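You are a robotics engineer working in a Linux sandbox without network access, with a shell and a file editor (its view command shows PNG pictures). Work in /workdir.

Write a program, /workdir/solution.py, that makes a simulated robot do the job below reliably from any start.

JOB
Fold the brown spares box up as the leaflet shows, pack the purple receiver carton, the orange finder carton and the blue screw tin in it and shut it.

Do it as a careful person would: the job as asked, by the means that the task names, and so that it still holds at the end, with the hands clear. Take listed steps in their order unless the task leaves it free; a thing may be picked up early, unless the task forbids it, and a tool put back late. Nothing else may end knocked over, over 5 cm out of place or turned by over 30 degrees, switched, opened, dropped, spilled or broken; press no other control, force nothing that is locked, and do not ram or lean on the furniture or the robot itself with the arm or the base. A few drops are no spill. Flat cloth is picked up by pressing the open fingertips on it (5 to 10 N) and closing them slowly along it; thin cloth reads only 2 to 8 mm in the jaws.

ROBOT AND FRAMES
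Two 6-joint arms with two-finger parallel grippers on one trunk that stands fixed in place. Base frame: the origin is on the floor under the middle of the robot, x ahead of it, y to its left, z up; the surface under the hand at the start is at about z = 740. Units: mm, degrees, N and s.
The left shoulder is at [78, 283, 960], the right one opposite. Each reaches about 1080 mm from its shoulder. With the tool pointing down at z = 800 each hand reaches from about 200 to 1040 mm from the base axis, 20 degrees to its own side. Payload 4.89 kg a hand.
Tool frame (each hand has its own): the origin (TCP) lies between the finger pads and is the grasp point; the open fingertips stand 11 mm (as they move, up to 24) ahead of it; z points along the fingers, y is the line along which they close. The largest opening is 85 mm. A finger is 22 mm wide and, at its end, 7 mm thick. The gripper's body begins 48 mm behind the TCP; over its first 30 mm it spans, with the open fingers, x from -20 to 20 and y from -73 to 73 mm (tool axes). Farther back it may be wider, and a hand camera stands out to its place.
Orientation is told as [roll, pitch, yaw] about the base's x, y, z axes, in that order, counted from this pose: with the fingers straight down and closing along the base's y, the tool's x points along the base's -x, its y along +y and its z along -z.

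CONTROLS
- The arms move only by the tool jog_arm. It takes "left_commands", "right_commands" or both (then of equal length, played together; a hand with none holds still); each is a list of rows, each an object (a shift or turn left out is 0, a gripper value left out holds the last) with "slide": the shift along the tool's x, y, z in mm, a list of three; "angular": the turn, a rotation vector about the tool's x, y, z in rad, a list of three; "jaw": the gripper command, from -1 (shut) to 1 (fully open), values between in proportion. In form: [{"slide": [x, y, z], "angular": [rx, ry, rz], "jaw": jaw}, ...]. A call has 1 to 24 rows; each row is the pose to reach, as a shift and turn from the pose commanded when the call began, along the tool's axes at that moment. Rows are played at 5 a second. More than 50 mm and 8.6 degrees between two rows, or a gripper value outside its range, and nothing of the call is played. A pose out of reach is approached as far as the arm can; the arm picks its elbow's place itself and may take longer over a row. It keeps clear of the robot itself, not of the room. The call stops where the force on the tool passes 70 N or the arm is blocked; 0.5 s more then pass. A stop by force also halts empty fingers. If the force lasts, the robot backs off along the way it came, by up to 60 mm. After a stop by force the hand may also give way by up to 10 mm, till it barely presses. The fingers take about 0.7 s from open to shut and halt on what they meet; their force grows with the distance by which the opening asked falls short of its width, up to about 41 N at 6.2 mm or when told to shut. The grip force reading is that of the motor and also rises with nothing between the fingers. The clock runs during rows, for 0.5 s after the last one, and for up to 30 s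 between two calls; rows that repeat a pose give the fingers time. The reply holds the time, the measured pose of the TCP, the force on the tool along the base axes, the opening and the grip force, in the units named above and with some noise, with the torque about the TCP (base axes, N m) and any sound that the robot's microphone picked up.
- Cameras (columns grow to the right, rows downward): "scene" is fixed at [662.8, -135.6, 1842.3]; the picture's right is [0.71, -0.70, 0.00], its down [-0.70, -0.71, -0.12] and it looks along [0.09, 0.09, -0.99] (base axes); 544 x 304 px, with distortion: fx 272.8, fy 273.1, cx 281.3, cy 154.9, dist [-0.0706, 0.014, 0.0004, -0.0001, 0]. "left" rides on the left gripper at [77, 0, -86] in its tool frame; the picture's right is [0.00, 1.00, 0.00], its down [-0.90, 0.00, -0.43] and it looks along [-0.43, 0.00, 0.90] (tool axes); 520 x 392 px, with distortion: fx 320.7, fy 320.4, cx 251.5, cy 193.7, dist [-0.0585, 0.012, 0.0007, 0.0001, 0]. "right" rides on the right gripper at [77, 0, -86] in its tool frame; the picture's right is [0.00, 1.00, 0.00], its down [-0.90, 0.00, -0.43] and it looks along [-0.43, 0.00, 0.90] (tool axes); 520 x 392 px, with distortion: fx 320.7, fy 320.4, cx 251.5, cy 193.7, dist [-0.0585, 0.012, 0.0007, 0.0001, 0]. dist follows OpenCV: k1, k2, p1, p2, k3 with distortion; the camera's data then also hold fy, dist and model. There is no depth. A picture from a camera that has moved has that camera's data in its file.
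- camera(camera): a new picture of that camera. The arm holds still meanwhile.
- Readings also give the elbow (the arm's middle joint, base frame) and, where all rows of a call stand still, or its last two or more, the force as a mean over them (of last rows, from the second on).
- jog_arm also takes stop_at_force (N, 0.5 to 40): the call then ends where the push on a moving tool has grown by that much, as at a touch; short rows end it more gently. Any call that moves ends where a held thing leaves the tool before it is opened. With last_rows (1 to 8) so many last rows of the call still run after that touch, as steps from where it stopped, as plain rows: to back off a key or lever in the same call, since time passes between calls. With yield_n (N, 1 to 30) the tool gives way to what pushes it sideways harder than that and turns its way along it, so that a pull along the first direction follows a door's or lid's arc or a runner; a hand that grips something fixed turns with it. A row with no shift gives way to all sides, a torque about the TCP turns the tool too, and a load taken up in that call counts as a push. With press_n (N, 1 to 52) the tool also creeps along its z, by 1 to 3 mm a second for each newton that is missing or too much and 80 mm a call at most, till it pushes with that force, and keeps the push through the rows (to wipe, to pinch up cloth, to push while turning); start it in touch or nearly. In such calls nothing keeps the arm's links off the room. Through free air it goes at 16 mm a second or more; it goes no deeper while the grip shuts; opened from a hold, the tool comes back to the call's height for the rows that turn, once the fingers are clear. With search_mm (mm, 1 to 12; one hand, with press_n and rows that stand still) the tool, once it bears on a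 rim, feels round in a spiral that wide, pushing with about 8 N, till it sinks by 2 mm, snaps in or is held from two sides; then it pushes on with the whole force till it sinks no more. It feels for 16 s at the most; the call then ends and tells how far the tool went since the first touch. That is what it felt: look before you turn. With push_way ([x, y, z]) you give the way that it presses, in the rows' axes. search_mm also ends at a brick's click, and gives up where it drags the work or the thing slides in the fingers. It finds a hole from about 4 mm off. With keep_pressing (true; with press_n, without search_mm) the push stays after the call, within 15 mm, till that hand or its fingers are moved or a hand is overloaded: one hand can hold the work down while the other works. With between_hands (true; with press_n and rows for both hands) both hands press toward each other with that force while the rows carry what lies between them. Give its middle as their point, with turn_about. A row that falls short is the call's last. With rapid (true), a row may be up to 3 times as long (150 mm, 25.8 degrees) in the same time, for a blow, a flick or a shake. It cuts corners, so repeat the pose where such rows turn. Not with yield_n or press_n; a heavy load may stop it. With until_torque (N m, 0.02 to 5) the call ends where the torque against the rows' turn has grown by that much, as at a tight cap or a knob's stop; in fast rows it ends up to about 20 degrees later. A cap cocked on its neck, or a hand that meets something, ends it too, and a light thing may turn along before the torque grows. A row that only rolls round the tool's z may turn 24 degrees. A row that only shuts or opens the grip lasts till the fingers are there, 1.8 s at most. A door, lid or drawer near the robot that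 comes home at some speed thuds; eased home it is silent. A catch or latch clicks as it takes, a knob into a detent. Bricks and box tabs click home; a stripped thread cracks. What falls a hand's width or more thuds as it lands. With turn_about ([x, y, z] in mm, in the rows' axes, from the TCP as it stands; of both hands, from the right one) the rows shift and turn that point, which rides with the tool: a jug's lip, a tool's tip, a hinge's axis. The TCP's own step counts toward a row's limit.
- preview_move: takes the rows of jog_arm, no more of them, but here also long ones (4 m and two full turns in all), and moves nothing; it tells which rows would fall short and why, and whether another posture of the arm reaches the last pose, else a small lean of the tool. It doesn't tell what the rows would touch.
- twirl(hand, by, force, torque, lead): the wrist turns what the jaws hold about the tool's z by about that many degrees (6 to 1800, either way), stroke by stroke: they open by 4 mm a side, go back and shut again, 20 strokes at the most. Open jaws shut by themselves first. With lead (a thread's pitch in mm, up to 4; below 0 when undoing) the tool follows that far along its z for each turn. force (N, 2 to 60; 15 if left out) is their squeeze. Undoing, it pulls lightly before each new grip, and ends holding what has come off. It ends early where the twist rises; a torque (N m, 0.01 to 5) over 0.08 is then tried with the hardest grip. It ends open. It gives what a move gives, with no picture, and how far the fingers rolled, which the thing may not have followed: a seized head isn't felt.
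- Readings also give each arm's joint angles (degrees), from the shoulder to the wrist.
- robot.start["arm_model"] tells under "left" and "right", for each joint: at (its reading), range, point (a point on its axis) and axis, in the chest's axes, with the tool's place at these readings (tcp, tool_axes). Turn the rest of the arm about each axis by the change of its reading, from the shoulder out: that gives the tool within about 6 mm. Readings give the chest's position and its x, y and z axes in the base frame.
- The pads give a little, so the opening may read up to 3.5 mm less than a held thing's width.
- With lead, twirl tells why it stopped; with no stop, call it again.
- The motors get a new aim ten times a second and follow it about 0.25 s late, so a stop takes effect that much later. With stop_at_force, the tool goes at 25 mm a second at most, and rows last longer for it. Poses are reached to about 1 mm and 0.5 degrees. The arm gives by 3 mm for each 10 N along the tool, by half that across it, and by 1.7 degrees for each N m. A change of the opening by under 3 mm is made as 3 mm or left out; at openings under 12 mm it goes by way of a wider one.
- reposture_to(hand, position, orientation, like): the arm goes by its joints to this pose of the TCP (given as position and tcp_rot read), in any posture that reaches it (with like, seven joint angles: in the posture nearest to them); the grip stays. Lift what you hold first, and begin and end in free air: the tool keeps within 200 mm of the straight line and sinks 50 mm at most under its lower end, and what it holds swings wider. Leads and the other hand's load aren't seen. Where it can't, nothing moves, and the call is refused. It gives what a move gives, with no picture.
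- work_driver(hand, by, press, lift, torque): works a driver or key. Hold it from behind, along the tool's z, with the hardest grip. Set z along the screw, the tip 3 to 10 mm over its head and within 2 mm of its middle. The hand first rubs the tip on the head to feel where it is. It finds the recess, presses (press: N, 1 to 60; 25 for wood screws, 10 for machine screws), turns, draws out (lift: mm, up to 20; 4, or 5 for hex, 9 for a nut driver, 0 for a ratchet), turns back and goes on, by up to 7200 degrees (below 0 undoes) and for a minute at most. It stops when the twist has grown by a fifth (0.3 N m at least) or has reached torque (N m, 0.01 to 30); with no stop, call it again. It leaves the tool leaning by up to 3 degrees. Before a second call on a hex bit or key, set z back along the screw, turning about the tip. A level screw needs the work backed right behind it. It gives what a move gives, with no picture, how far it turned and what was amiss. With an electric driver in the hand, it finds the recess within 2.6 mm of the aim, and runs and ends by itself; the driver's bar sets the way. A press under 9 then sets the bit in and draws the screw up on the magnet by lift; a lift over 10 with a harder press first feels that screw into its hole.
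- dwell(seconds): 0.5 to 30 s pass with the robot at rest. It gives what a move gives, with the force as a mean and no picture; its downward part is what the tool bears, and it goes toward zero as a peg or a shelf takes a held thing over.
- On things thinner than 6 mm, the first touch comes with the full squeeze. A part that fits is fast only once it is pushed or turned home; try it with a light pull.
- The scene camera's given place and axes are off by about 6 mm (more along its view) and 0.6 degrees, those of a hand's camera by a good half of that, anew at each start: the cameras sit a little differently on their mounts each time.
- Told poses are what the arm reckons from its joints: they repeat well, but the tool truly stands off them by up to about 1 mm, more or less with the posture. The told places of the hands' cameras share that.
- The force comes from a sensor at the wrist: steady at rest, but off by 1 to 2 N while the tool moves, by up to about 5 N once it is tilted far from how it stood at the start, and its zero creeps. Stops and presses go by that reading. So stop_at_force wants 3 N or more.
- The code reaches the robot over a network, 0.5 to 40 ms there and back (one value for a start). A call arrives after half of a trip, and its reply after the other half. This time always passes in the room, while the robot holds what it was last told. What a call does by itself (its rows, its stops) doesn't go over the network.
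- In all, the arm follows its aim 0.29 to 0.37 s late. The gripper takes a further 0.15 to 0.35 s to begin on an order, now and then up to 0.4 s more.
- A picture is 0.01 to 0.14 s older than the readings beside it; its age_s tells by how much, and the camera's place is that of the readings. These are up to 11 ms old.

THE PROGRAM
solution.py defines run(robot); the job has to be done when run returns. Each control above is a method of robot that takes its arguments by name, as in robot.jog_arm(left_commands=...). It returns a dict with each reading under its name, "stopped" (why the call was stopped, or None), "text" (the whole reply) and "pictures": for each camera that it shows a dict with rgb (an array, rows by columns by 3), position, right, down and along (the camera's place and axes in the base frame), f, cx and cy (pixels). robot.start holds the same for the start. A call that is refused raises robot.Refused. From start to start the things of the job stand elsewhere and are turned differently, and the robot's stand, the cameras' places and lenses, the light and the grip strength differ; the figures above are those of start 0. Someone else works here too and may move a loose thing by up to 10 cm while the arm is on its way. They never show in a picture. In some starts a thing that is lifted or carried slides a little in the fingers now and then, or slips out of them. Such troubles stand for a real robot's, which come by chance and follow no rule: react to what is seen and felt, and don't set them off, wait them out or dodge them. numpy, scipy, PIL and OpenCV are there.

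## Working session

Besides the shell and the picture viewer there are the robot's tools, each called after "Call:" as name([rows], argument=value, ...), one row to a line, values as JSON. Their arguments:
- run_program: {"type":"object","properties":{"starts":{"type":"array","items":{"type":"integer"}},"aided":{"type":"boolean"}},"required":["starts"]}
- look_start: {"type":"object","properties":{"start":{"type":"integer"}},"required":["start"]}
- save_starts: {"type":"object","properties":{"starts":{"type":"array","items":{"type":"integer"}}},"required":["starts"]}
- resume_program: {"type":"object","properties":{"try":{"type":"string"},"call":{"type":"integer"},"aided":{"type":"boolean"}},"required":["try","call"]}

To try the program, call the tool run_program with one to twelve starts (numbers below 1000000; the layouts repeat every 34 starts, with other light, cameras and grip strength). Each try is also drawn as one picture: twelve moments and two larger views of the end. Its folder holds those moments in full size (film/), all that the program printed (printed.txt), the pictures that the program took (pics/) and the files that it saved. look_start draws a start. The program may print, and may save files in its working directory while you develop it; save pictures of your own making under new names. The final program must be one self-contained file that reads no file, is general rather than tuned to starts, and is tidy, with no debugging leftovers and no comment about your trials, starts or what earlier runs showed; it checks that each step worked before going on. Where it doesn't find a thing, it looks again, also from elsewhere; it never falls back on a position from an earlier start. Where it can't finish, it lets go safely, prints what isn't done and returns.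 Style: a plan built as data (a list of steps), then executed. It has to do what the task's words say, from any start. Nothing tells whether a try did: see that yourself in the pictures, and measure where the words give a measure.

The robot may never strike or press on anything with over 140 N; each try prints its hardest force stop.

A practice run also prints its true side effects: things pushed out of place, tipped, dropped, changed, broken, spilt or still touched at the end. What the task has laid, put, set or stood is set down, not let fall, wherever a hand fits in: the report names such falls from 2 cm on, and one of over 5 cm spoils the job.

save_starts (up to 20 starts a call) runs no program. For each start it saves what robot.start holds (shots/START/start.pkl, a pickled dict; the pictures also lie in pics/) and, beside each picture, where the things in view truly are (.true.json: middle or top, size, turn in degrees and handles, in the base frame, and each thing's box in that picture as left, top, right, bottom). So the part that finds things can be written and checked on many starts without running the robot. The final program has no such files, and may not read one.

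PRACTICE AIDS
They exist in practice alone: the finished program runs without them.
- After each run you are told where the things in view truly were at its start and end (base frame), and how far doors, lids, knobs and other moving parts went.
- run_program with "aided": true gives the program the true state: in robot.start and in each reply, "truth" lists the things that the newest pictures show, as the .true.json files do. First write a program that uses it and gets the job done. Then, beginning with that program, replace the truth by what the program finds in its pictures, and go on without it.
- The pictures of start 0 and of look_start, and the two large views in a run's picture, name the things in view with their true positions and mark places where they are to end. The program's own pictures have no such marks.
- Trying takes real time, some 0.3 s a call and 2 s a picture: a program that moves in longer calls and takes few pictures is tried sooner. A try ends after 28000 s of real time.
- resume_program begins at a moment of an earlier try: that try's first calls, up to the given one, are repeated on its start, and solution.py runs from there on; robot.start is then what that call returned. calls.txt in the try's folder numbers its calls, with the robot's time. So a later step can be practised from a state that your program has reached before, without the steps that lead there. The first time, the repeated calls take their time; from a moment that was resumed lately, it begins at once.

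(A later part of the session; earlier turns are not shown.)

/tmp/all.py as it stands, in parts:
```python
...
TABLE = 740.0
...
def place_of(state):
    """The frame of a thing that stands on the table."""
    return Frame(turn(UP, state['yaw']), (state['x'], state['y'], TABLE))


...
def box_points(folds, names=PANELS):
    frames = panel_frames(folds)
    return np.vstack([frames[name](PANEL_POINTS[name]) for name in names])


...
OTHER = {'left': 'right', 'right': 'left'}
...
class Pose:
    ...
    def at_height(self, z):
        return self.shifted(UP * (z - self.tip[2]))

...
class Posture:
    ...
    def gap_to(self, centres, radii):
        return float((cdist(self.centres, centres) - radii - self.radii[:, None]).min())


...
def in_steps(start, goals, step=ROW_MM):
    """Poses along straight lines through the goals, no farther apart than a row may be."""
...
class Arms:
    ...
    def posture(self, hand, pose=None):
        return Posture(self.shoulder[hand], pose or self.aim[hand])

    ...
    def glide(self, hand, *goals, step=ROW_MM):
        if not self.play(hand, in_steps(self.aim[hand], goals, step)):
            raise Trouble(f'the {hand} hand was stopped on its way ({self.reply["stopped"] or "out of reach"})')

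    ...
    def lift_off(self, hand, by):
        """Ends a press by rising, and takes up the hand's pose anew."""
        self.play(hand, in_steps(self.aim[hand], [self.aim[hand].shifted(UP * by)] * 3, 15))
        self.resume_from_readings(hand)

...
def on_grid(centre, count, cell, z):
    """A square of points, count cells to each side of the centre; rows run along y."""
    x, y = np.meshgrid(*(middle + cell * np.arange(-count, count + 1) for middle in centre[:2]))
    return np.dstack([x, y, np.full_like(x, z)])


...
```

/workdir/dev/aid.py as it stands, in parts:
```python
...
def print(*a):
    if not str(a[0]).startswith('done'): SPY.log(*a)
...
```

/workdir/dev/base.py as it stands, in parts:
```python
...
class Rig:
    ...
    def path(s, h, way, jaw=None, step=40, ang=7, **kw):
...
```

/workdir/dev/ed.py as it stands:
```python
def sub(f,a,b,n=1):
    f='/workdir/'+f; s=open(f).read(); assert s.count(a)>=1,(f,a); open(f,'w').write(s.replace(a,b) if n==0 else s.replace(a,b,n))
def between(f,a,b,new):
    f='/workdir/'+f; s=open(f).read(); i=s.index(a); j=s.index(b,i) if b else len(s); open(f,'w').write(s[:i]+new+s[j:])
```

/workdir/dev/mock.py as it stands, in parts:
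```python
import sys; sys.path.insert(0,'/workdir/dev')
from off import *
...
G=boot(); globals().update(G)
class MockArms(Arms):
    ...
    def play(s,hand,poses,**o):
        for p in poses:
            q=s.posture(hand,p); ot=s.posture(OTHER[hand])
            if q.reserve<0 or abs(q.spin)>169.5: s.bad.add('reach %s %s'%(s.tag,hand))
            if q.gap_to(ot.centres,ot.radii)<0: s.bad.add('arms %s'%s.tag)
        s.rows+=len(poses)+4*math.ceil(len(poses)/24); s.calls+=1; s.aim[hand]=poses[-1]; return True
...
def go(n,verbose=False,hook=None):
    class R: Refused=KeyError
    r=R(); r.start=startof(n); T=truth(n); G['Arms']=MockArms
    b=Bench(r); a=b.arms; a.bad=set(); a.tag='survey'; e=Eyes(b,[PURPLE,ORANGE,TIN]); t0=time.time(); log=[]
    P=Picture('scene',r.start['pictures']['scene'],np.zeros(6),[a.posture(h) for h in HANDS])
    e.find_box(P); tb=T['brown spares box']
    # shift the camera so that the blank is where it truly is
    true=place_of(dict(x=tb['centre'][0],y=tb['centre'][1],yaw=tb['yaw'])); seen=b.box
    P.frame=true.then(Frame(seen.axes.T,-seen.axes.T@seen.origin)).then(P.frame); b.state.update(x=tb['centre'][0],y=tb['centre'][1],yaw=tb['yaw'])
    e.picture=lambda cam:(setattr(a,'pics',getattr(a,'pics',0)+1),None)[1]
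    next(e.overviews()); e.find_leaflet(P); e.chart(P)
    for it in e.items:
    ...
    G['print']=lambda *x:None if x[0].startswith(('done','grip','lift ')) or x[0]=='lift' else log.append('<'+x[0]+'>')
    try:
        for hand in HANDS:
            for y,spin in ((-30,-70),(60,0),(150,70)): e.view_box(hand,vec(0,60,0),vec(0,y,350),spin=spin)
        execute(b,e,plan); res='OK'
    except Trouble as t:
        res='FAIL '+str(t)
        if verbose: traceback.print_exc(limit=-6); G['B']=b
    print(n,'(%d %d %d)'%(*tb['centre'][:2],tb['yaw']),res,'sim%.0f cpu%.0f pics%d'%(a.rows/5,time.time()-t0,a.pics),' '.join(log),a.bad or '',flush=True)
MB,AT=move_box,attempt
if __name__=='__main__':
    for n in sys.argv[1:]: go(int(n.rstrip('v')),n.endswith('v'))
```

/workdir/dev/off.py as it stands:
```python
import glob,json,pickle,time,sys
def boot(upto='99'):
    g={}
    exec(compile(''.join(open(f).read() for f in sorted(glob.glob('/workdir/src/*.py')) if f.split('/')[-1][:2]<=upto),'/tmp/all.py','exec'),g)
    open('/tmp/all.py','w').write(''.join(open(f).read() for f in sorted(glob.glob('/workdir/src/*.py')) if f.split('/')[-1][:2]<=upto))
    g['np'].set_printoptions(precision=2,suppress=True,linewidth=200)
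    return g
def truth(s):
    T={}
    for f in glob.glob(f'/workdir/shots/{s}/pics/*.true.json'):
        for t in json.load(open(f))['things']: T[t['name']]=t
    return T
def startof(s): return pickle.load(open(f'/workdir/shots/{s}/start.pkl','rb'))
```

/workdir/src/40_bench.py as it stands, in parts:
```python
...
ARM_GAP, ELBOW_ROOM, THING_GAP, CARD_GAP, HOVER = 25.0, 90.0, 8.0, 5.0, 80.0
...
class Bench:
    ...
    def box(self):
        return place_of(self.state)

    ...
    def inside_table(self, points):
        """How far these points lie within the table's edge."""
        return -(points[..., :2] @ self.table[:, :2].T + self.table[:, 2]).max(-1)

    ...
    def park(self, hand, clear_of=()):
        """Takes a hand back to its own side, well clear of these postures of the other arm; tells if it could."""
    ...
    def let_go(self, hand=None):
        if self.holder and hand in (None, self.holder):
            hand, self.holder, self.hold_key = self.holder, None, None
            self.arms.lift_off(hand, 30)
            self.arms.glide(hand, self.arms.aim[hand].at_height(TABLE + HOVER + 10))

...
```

```bash
cd /workdir && PYTHONPATH=dev python - <<'E'
from ed import *
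sub('dev/mock.py',"""            if q.gap_to(ot.centres,ot.radii)<0: s.bad.add('arms %s'%s.tag)""","""            g=q.gap_to(ot.centres,ot.radii)
            if g<5:
                import inspect
                fr=[f for f in inspect.stack(0)[1:] if f.function not in ('glide','follow','play')][0]
                D=cdist(q.centres,ot.centres)-q.radii[:,None]-ot.radii; i,j=np.unravel_index(D.argmin(),D.shape)
                k='%s/%s:%d'%(s.tag,fr.function,fr.lineno); s.near[k]=min(s.near.get(k,(99,)),(round(g),int(i),int(j)))""")
sub('dev/mock.py',"a.bad=set();","a.bad=set(); a.near={};")
sub('dev/mock.py',"a.bad or '',flush","a.bad or '',a.near or '',flush")
E
cat > dev/mockall.sh <<'E'
#!/bin/bash
cd /workdir; export OMP_NUM_THREADS=1 OPENBLAS_NUM_THREADS=1
python dev/mock.py $(seq 0 2 33) > /tmp/m0.txt 2>&1 & python dev/mock.py $(seq 1 2 33) > /tmp/m1.txt 2>&1; wait
sort -n /tmp/m0.txt /tmp/m1.txt > /tmp/mock.txt
E
chmod +x dev/mockall.sh; dev/mockall.sh; cat /tmp/mock.txt
```

```text
0 (829 79 136) OK sim732 cpu11 pics40 rsL MOVE(-90,0,45;2s) lsL lfeL rbeR rfeL lbeR fL iL tL fR rwL lwR rR bR pL pL pR sR  {'right front ear/let_go:836': (2, 28, 15), 'left back ear/let_go:836': (-12, 30, 28), 'left back ear/park:751': (-4, 28, 28), 'FrontWall/let_go:836': (1, 28, 21)}
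1 (782 115 171) OK sim748 cpu16 pics41 rsL MOVE(-30,-240,15;6s) lsR lbeR rbeR rfeL MOVE(0,60,0;2s) lfeL fL iL tL fR lwR rwR rR bR pL pL pR sR  {'FrontWall/let_go:836': (-9, 30, 28), 'RaiseLid/let_go:836': (4, 30, 28)}
2 (595 -55 -85) OK sim736 cpu11 pics40 rsR lsL lbeL lfeL rbeR rfeR fR iR tR lwL rwR MOVE(-30,0,15;1s) fL rL bL pR pL pR sL {'reach Shut right'} {'left front ear/let_go:836': (2, 28, 21), 'FrontWall/let_go:836': (-11, 36, 28), 'Tabs/let_go:836': (-17, 34, 28), 'Tabs/park:751': (-16, 34, 28), 'Pack/let_go:836': (-20, 33, 15), 'Pack/park:751': (-8, 15, 33)}
3 (786 7 -161) OK sim807 cpu12 pics42 rsR MOVE(-30,60,0;2s) lsL lfeL rbeR rfeL MOVE(0,60,15;1s) lbeL fL iL tL rwR MOVE(-30,0,-30;1s) fR lwR rR bR pL pL pR sR  {'right back ear/let_go:836': (5, 28, 14), 'FrontWall/let_go:836': (0, 37, 28)}
4 (795 51 158) OK sim758 cpu10 pics40 rsL MOVE(-60,0,30;2s) lsL lfeL rbeR rfeL lbeR fL iL tL fR rwL lwR rR bR pL pL pR sR  {'FrontWall/let_go:836': (0, 28, 21)}
5 (767 51 127) OK sim798 cpu12 pics43 rsL lsR rfeL lbeR rbeL MOVE(-30,-30,-75;2s) lfeR fR MOVE(0,-30,-15;1s) iR tR fL rwL lwL rL bL pL pL pR sL  {'left back ear/let_go:836': (0, 30, 28), 'left back ear/park:751': (4, 28, 28), 'right back ear/let_go:836': (-3, 32, 28), 'move/let_go:836': (-11, 36, 28), 'move/park:751': (-8, 26, 31), 'Tabs/let_go:836': (3, 28, 16)}
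6 (716 19 -77) OK sim741 cpu14 pics41 rsR MOVE(-90,-30,-15;3s) lsL lbeL lfeL rbeR rfeR fR iR tR lwL rwR MOVE(-60,30,-15;1s) fR rR bR pR pL pR sR  {'left front ear/let_go:836': (2, 28, 21), 'right back ear/let_go:836': (1, 30, 28), 'right back ear/park:751': (-1, 28, 28), 'FrontWall/let_go:836': (-14, 35, 28), 'Pack/let_go:836': (-13, 33, 15), 'Pack/park:751': (-15, 29, 15)}
7 (814 160 161) OK sim753 cpu17 pics41 rsL MOVE(-30,0,75;8s) lsL lfeL rfeR rbeR lbeL fL iL tL MOVE(-30,0,-60;2s) fR rwR lwR rR bR pL pL pR sR  {'right front ear/let_go:836': (0, 30, 28), 'right front ear/park:751': (1, 28, 28), 'FrontWall/let_go:836': (2, 37, 28)}
8 (829 34 6) FAIL there is no place on the table where the arms can go on with the box sim37 cpu2 pics7   
9 (808 69 -164) OK sim766 cpu11 pics41 rsR MOVE(-30,120,30;2s) lsL lbeL lfeL rbeR rfeR fL iL tL rwR MOVE(-30,-60,-45;1s) fR lwR rR bR pL pL pR sR  
10 (643 32 -62) OK sim699 cpu10 pics40 lsL rsR rfeR rbeR lfeL lbeL fR iR tR lwL fL MOVE(-30,0,0;1s) rwL rL bL pL pL pR sL  {'left front ear/let_go:836': (2, 28, 15), 'Pack/let_go:836': (-24, 37, 28), 'Pack/travel:768': (-16, 6, 28)}
11 (631 -30 -76) OK sim734 cpu11 pics40 rsR lsL lfeL lbeL rbeR rfeR fR iR tR lwL rwR MOVE(-60,0,-30;1s) fR rR bR pL pR pR sR  {'left back ear/let_go:836': (-4, 42, 28), 'Tabs/let_go:836': (-10, 34, 28), 'Tabs/park:751': (-8, 32, 28), 'Pack/let_go:836': (-25, 33, 21), 'Pack/park:751': (-21, 21, 33)}
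12 (817 -22 149) OK sim792 cpu12 pics41 rsL MOVE(-60,30,60;2s) lsL lfeL rbeR rfeL MOVE(0,0,-30;1s) lbeR fL iL tL fR rwL lwR rR bR pL pL pR sR  {'FrontWall/let_go:836': (2, 28, 21)}
13 (798 60 158) FAIL there is no place on the table where the arms can go on with the box sim292 cpu8 pics18 rsL MOVE(-30,-30,60;2s) lsL lfeL rbeR rfeL  {'right front ear/let_go:836': (-7, 36, 28), 'right front ear/park:751': (-3, 36, 28)}
14 (750 70 92) OK sim800 cpu19 pics42 lsR MOVE(0,-30,0;6s) rsL rbeL rfeL lbeR lfeR MOVE(-90,30,30;1s) fL iL tL fR rwL lwR rL bR pR pR pL sR  {'left back ear/let_go:836': (1, 30, 28), 'left back ear/park:751': (2, 28, 28), 'left front ear/let_go:836': (-17, 36, 28), 'BackWall/let_go:836': (-24, 33, 28), 'BackWall/park:751': (-5, 28, 36)}
15 (825 254 -167) OK sim807 cpu13 pics41 MOVE(-60,-30,0;1s) lsL rsR rbeR lfeL rfeL MOVE(-30,-120,-15;3s) lbeR fL iL tL fR lwR rwL rR bR pL pL pR sR  {'right front ear/let_go:836': (-1, 30, 28), 'move/let_go:836': (-3, 26, 28), 'move/park:751': (-4, 26, 21), 'FrontWall/let_go:836': (3, 28, 21)}
16 (816 126 177) FAIL there is no place on the table where the arms can go on with the box sim634 cpu12 pics35 rsL MOVE(-60,0,30;3s) lsL lbeL lfeL rbeR rfeL fL iL tL rwR fR MOVE(0,0,-30;1s) lwR rR bR pL  {'left front ear/let_go:836': (1, 33, 34), 'right back ear/let_go:836': (1, 30, 28)}
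17 (567 -7 -96) OK sim719 cpu11 pics40 rsR lsL lbeL lfeL rbeR rfeR fL iL tL lwL rwR MOVE(0,0,-15;1s) fR rR bR pR pR pR sR  {'left front ear/let_go:836': (4, 28, 21), 'right back ear/let_go:836': (3, 28, 15), 'right front ear/let_go:836': (-1, 32, 28), 'FrontWall/let_go:836': (-16, 35, 28), 'FrontWall/park:751': (-6, 35, 28), 'Pack/let_go:836': (-19, 33, 15), 'Pack/travel:768': (-19, 15, 33)}
18 (785 82 179) OK sim733 cpu11 pics40 rsR MOVE(-60,0,0;2s) lsL lfeL rfeL rbeR lbeR fL iL tL fR rwR lwR rR bR pL pL pR sR  {'right back ear/let_go:836': (2, 28, 21), 'left back ear/let_go:836': (1, 28, 15)}
19 (778 56 178) OK sim788 cpu13 pics41 rsL MOVE(0,-180,-15;3s) lsR lbeR rfeL rbeR MOVE(-30,90,15;1s) lfeL fL iL tR fR lwR rwR rR bR pL pL pR sR  {'Tabs/let_go:836': (3, 28, 22)}
20 (756 31 22) OK sim769 cpu10 pics40 lsR rsL rbeL lfeR lbeL MOVE(0,-30,-15;1s) rfeR fR iR tR fL lwR rwL rL bL pL pL pR sL  {'left front ear/let_go:836': (3, 28, 15), 'Tabs/let_go:836': (3, 28, 16)}
21 (584 44 -111) OK sim758 cpu13 pics41 rsR lsL lbeL rfeR rbeR MOVE(0,0,15;2s) lfeL fL iL tL lwL rwR MOVE(-30,0,-15;1s) fR rR bR pL pR pR sR {'reach Shut left'} {'right front ear/let_go:836': (4, 28, 21), 'right front ear/park:751': (4, 28, 21), 'Pack/let_go:836': (-18, 33, 21), 'Pack/park:751': (-13, 21, 33)}
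22 (769 36 -161) OK sim762 cpu11 pics40 rsR MOVE(-30,30,-15;2s) lsL lfeL rbeR rfeL lbeR fL iL tL fR rwL lwR rR bR pL pL pR sR  
23 (782 -72 177) OK sim762 cpu24 pics41 rsL MOVE(-30,-60,30;16s) lsR lbeR rbeR rfeL lfeL fL iL tL fR rwR MOVE(0,0,-15;1s) lwR rR bR pL pL pR sR  {'right front ear/let_go:836': (2, 28, 15), 'FrontWall/let_go:836': (5, 32, 28), 'move/let_go:836': (-3, 26, 0), 'Pack/let_go:836': (-7, 31, 20)}
24 (786 -93 8) OK sim763 cpu12 pics40 lsR MOVE(-60,30,-15;2s) rsR rfeR lbeL lfeR rbeL fR iR tR fL lwL rwL rL bL pL pL pR sL  
25 (829 86 177) FAIL there is no place on the table where the arms can go on with the box sim88 cpu2 pics9 rsL  
26 (799 124 175) OK sim755 cpu11 pics40 rsL MOVE(-60,-30,0;2s) lsL lfeL rfeL rbeR lbeR fL iL tL fR lwR rwL rR bR pL pL pR sR  
27 (794 98 -165) OK sim861 cpu15 pics45 rsR MOVE(0,0,15;2s) lsL lfeL rbeR rfeL MOVE(-30,60,0;2s) lbeL fL iL tL rwR MOVE(0,60,-45;2s) fR lwR rL bR pL pL pL MOVE(-30,-30,0;1s) sR  {'left front ear/let_go:836': (-18, 33, 34), 'left front ear/park:751': (-9, 28, 33), 'right back ear/let_go:836': (2, 30, 28), 'FrontWall/let_go:836': (-6, 28, 21), 'FrontWall/park:751': (-6, 6, 28)}
28 (620 -1 -83) OK sim720 cpu13 pics40 rsR MOVE(-60,-30,-30;3s) lsR lbeR lfeL rfeR rbeR fL iL tL fR lwL rwR rR bR pR pR pR sR  {'right back ear/let_go:836': (-18, 42, 28)}
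29 (633 -54 -124) OK sim774 cpu14 pics41 lsL rsR rfeR lbeL rbeR MOVE(-270,0,30;2s) lfeL fL iL tL fR lwL rwR rL bR pR pL pR sR  {'move/let_go:836': (3, 32, 28), 'BackWall/let_go:836': (-21, 33, 28), 'BackWall/park:751': (-51, 30, 28), 'BackWall/travel:768': (-32, 28, 29), 'Pack/let_go:836': (-35, 33, 15), 'Pack/park:751': (-28, 37, 15)}
30 (736 30 117) FAIL there is no place on the table where the arms can go on with the box sim98 cpu4 pics9 lsR  
31 (825 -47 172) OK sim774 cpu10 pics40 rsL MOVE(-90,90,15;2s) lsL lfeL rbeR rfeL lbeR fL iL tL fR rwL lwR rR bR pL pL pR sR  {'FrontWall/let_go:836': (0, 28, 21)}
32 (784 19 8) OK sim798 cpu11 pics42 lsR MOVE(0,-60,-45;2s) rsR rfeR lbeL lfeR MOVE(-30,30,30;1s) rbeL fR iR tR fL lwL rwL rL bL pL pL pR sL {'reach Shut right'} {'left front ear/let_go:836': (-9, 35, 28), 'left front ear/park:751': (-5, 36, 28), 'move/let_go:836': (-2, 26, 28)}
33 (622 -78 -120) OK sim714 cpu9 pics40 rsR lsL lbeL lfeL rbeR rfeR fL iL tL rwR fR lwR rR bR pR pR pR sR  {'left front ear/let_go:836': (2, 28, 21), 'left front ear/park:751': (0, 21, 28), 'right back ear/let_go:836': (2, 30, 28), 'right back ear/park:751': (0, 28, 28), 'BackWall/let_go:836': (-27, 33, 28), 'BackWall/park:751': (0, 28, 33), 'Pack/let_go:836': (-31, 33, 15), 'Pack/park:751': (-31, 33, 15)}
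```

```bash
cd /workdir && PYTHONPATH=dev python - <<'E'
from ed import *
between('src/40_bench.py','    def let_go(self','    def free_hands','''    def let_go(self):
        """Lifts the holding hand off the box, once the other one is out of its way."""
        arms, hand = self.arms, self.holder
        if hand:
            way = in_steps(arms.aim[hand], [arms.aim[hand].at_height(TABLE + HOVER + 10)], 30)
            postures, other = [arms.posture(hand, pose) for pose in way], arms.posture(OTHER[hand])
            if min(posture.gap_to(other.centres, other.radii) for posture in postures) < ARM_GAP:
                self.park(OTHER[hand], postures)
            self.holder = self.hold_key = None
            arms.lift_off(hand, 30)
            arms.glide(hand, way[-1])

''')
E
cat > dev/plot.py <<'E'
# top view of what the planner knows when it fails
import sys; sys.path.insert(0,'/workdir/dev')
import mock; from mock import *
def draw(b):
    im=np.full((800,800,3),255,np.uint8)
    P=lambda p:(int(400-p[1]*0.55),int(790-p[0]*0.55))
    g=on_grid((650,0),80,10.,0).reshape(-1,3)
    for p in g[b.inside_table(g)>0]: cv2.circle(im,P(p),3,(225,225,225),-1)
    for n,pts in b.fixtures.items():
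        for p in pts[::3]: cv2.circle(im,P(p),1,(0,0,200) if n=='clutter' else (0,150,0),-1)
    for it,st in b.items.items():
        for p in place_of(st)(it.points): cv2.circle(im,P(p),1,(200,0,200),-1)
    for p in b.box(box_points(b.state)): cv2.circle(im,P(p),1,(30,90,150),-1)
    for s in b.arms.shoulder.values(): cv2.circle(im,P(s),8,(0,0,0),-1)
    return im
if __name__=='__main__':
    ims=[]
    for n in sys.argv[1:]:
        go(int(n),True); im=draw(G['B']); cv2.putText(im,n,(10,30),0,1,(0,0,0),2); ims.append(im[40:,:]if 0 else im)
    while len(ims)%3: ims.append(np.full_like(im,255))
    cv2.imwrite('/tmp/m.png',cv2.resize(np.vstack([np.hstack(ims[i:i+3]) for i in range(0,len(ims),3)]),None,fx=.66,fy=.66,interpolation=cv2.INTER_AREA))
E
export OMP_NUM_THREADS=1 OPENBLAS_NUM_THREADS=1; python dev/plot.py 8 13 16 25 30 2>&1 | grep FAIL | cut -c1-90
```

```text
8 (829 34 6) FAIL there is no place on the table where the arms can go on with the box sim
13 (798 60 158) FAIL there is no place on the table where the arms can go on with the box 
16 (816 126 177) FAIL there is no place on the table where the arms can go on with the box
25 (829 86 177) FAIL there is no place on the table where the arms can go on with the box 
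30 (736 30 117) FAIL there is no place on the table where the arms can go on with the box 
```

View /tmp/m.png

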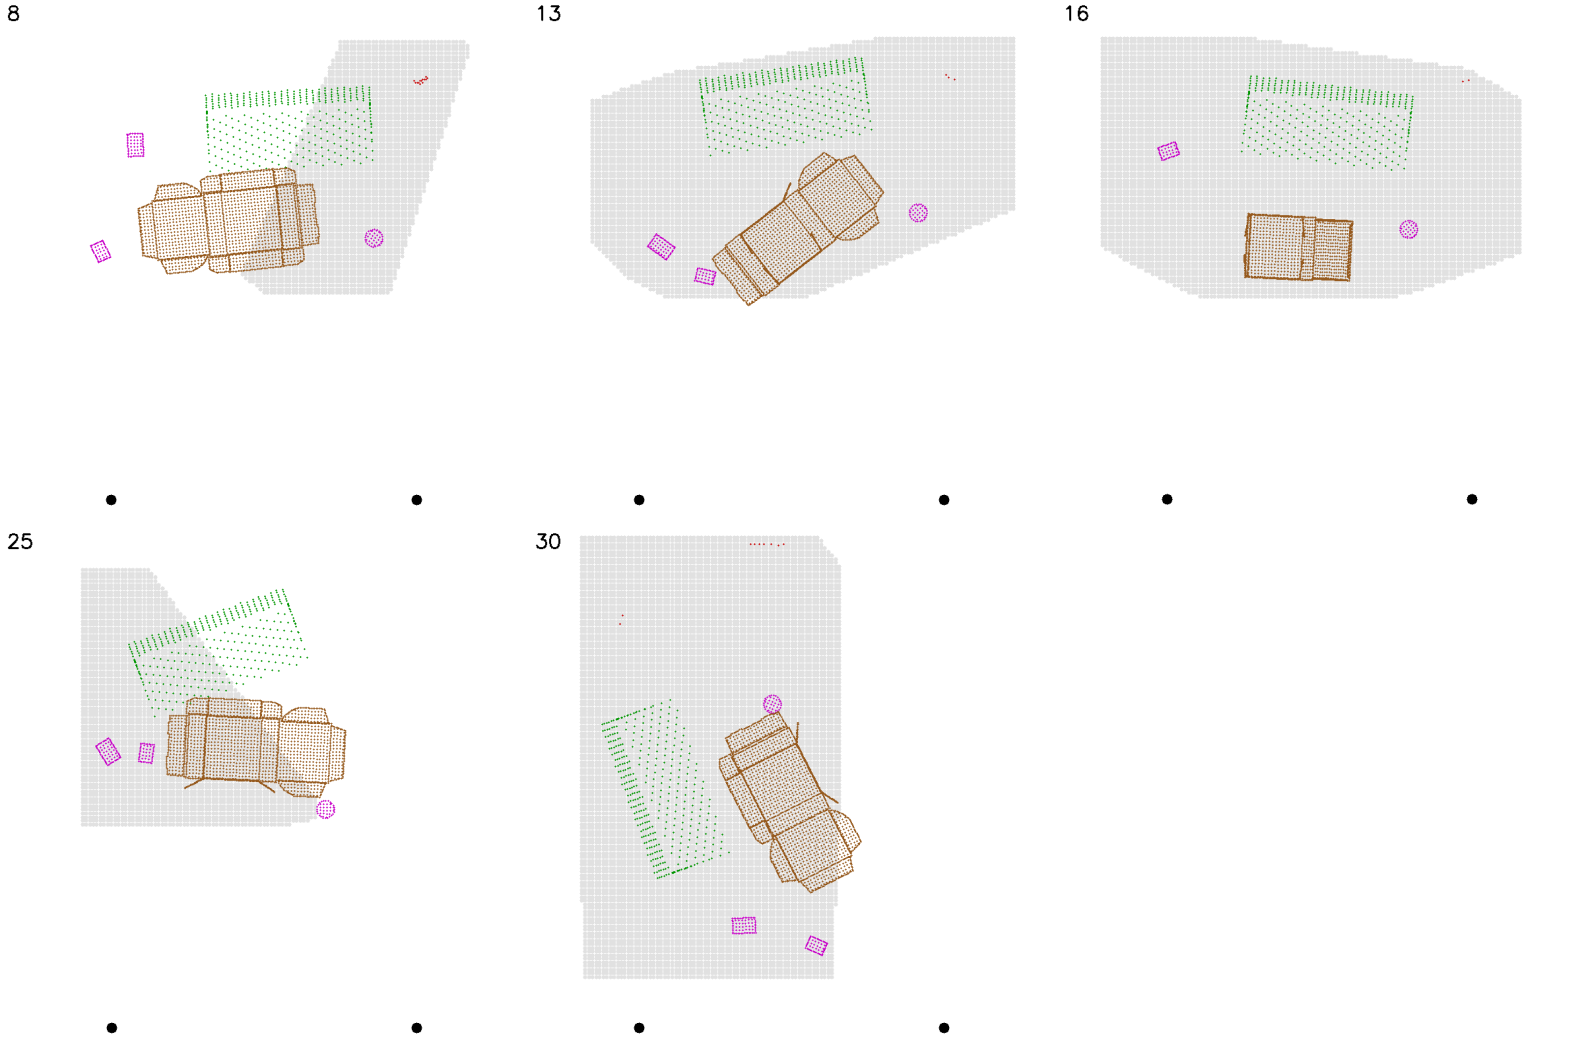

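```bash
cd /workdir && python -c "
import cv2,glob,numpy as np
ims=[cv2.resize(cv2.imread(glob.glob(f'shots/{n}/pics/*scene.png')[0]),None,fx=1.4,fy=1.4) for n in (30,13,16,8)]
cv2.imwrite('/tmp/m.png',np.vstack([np.hstack(ims[:2]),np.hstack(ims[2:])]))
import sys; sys.path.insert(0,'dev')
from off import *
for n in range(34):
    T=truth(n); print(n,[(k[:3],int(t['centre'][0]),int(t['centre'][1]),int(t['yaw'])) for k,t in T.items() if k[:3] in('pur','ora','blu')])
"
```

```text
0 [('pur', 766, 338, -171), ('ora', 818, 426, 70), ('blu', 884, -406, -162)]
1 [('pur', 712, 402, -167), ('ora', 806, 437, 35), ('blu', 969, -304, 26)]
2 [('pur', 444, 137, -90), ('ora', 291, -46, -174), ('blu', 1015, -173, -20)]
3 [('pur', 869, 251, 176), ('ora', 948, 268, -176), ('blu', 888, -392, 103)]
4 [('pur', 889, 270, -150), ('ora', 907, 373, -147), ('blu', 761, -433, -88)]
5 [('pur', 423, 151, 180), ('ora', 433, 35, -100), ('blu', 994, -7, 140)]
6 [('pur', 394, 57, -81), ('ora', 261, 107, 140), ('blu', 969, -75, 112)]
7 [('pur', 788, 508, -167), ('ora', 740, 395, -104), ('blu', 669, -276, 116)]
8 [('pur', 1037, 354, -177), ('ora', 744, 450, -155), ('blu', 780, -303, -125)]
9 [('pur', 817, 420, 3), ('ora', 944, 259, 96), ('blu', 804, -285, -73)]
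10 [('pur', 302, 101, -87), ('ora', 408, 173, -136), ('blu', 948, -60, 169)]
11 [('pur', 371, -120, 64), ('ora', 534, 141, -179), ('blu', 1028, -142, 32)]
12 [('pur', 797, 373, 155), ('ora', 908, 232, -19), ('blu', 885, -377, 93)]
13 [('pur', 756, 360, 54), ('ora', 675, 239, -103), ('blu', 850, -348, -138)]
14 [('pur', 391, 210, 88), ('ora', 299, 95, 149), ('blu', 998, 15, -169)]
15 [('pur', 774, 500, -65), ('ora', 1021, 427, -177), ('blu', 774, -284, 174)]
16 [('pur', 744, 405, 159), ('ora', 1020, 417, -71), ('blu', 804, -245, -143)]
17 [('pur', 360, -171, -146), ('ora', 396, 151, 80), ('blu', 962, -152, -30)]
18 [('pur', 797, 373, -127), ('ora', 700, 332, -130), ('blu', 704, -360, -104)]
19 [('pur', 867, 408, 27), ('ora', 685, 304, 140), ('blu', 878, -311, 46)]
20 [('pur', 781, 460, 31), ('ora', 843, 315, 64), ('blu', 922, -281, -152)]
21 [('pur', 349, 50, -108), ('ora', 349, 232, -46), ('blu', 982, -77, 150)]
22 [('pur', 686, 339, 94), ('ora', 767, 327, -120), ('blu', 829, -393, -33)]
23 [('pur', 744, 363, 78), ('ora', 888, 357, 124), ('blu', 683, -418, 156)]
24 [('pur', 746, 313, -12), ('ora', 882, 268, 16), ('blu', 763, -359, 132)]
25 [('pur', 820, 429, -148), ('ora', 816, 324, -8), ('blu', 661, -170, 179)]
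26 [('pur', 683, 383, -83), ('ora', 651, 295, -86), ('blu', 862, -360, -7)]
27 [('pur', 751, 519, 169), ('ora', 828, 352, 40), ('blu', 707, -159, -93)]
28 [('pur', 435, 187, -128), ('ora', 449, -153, 100), ('blu', 981, -128, 171)]
29 [('pur', 419, 75, -147), ('ora', 469, -193, -105), ('blu', 1020, -167, -179)]
30 [('pur', 341, 132, -87), ('ora', 286, -68, -114), ('blu', 951, 54, 67)]
31 [('pur', 771, 343, 15), ('ora', 936, 183, -130), ('blu', 779, -397, -46)]
32 [('pur', 745, 382, 167), ('ora', 650, 400, -115), ('blu', 775, -238, -103)]
33 [('pur', 367, 28, 129), ('ora', 278, 25, -62), ('blu', 960, -123, -119)]
```

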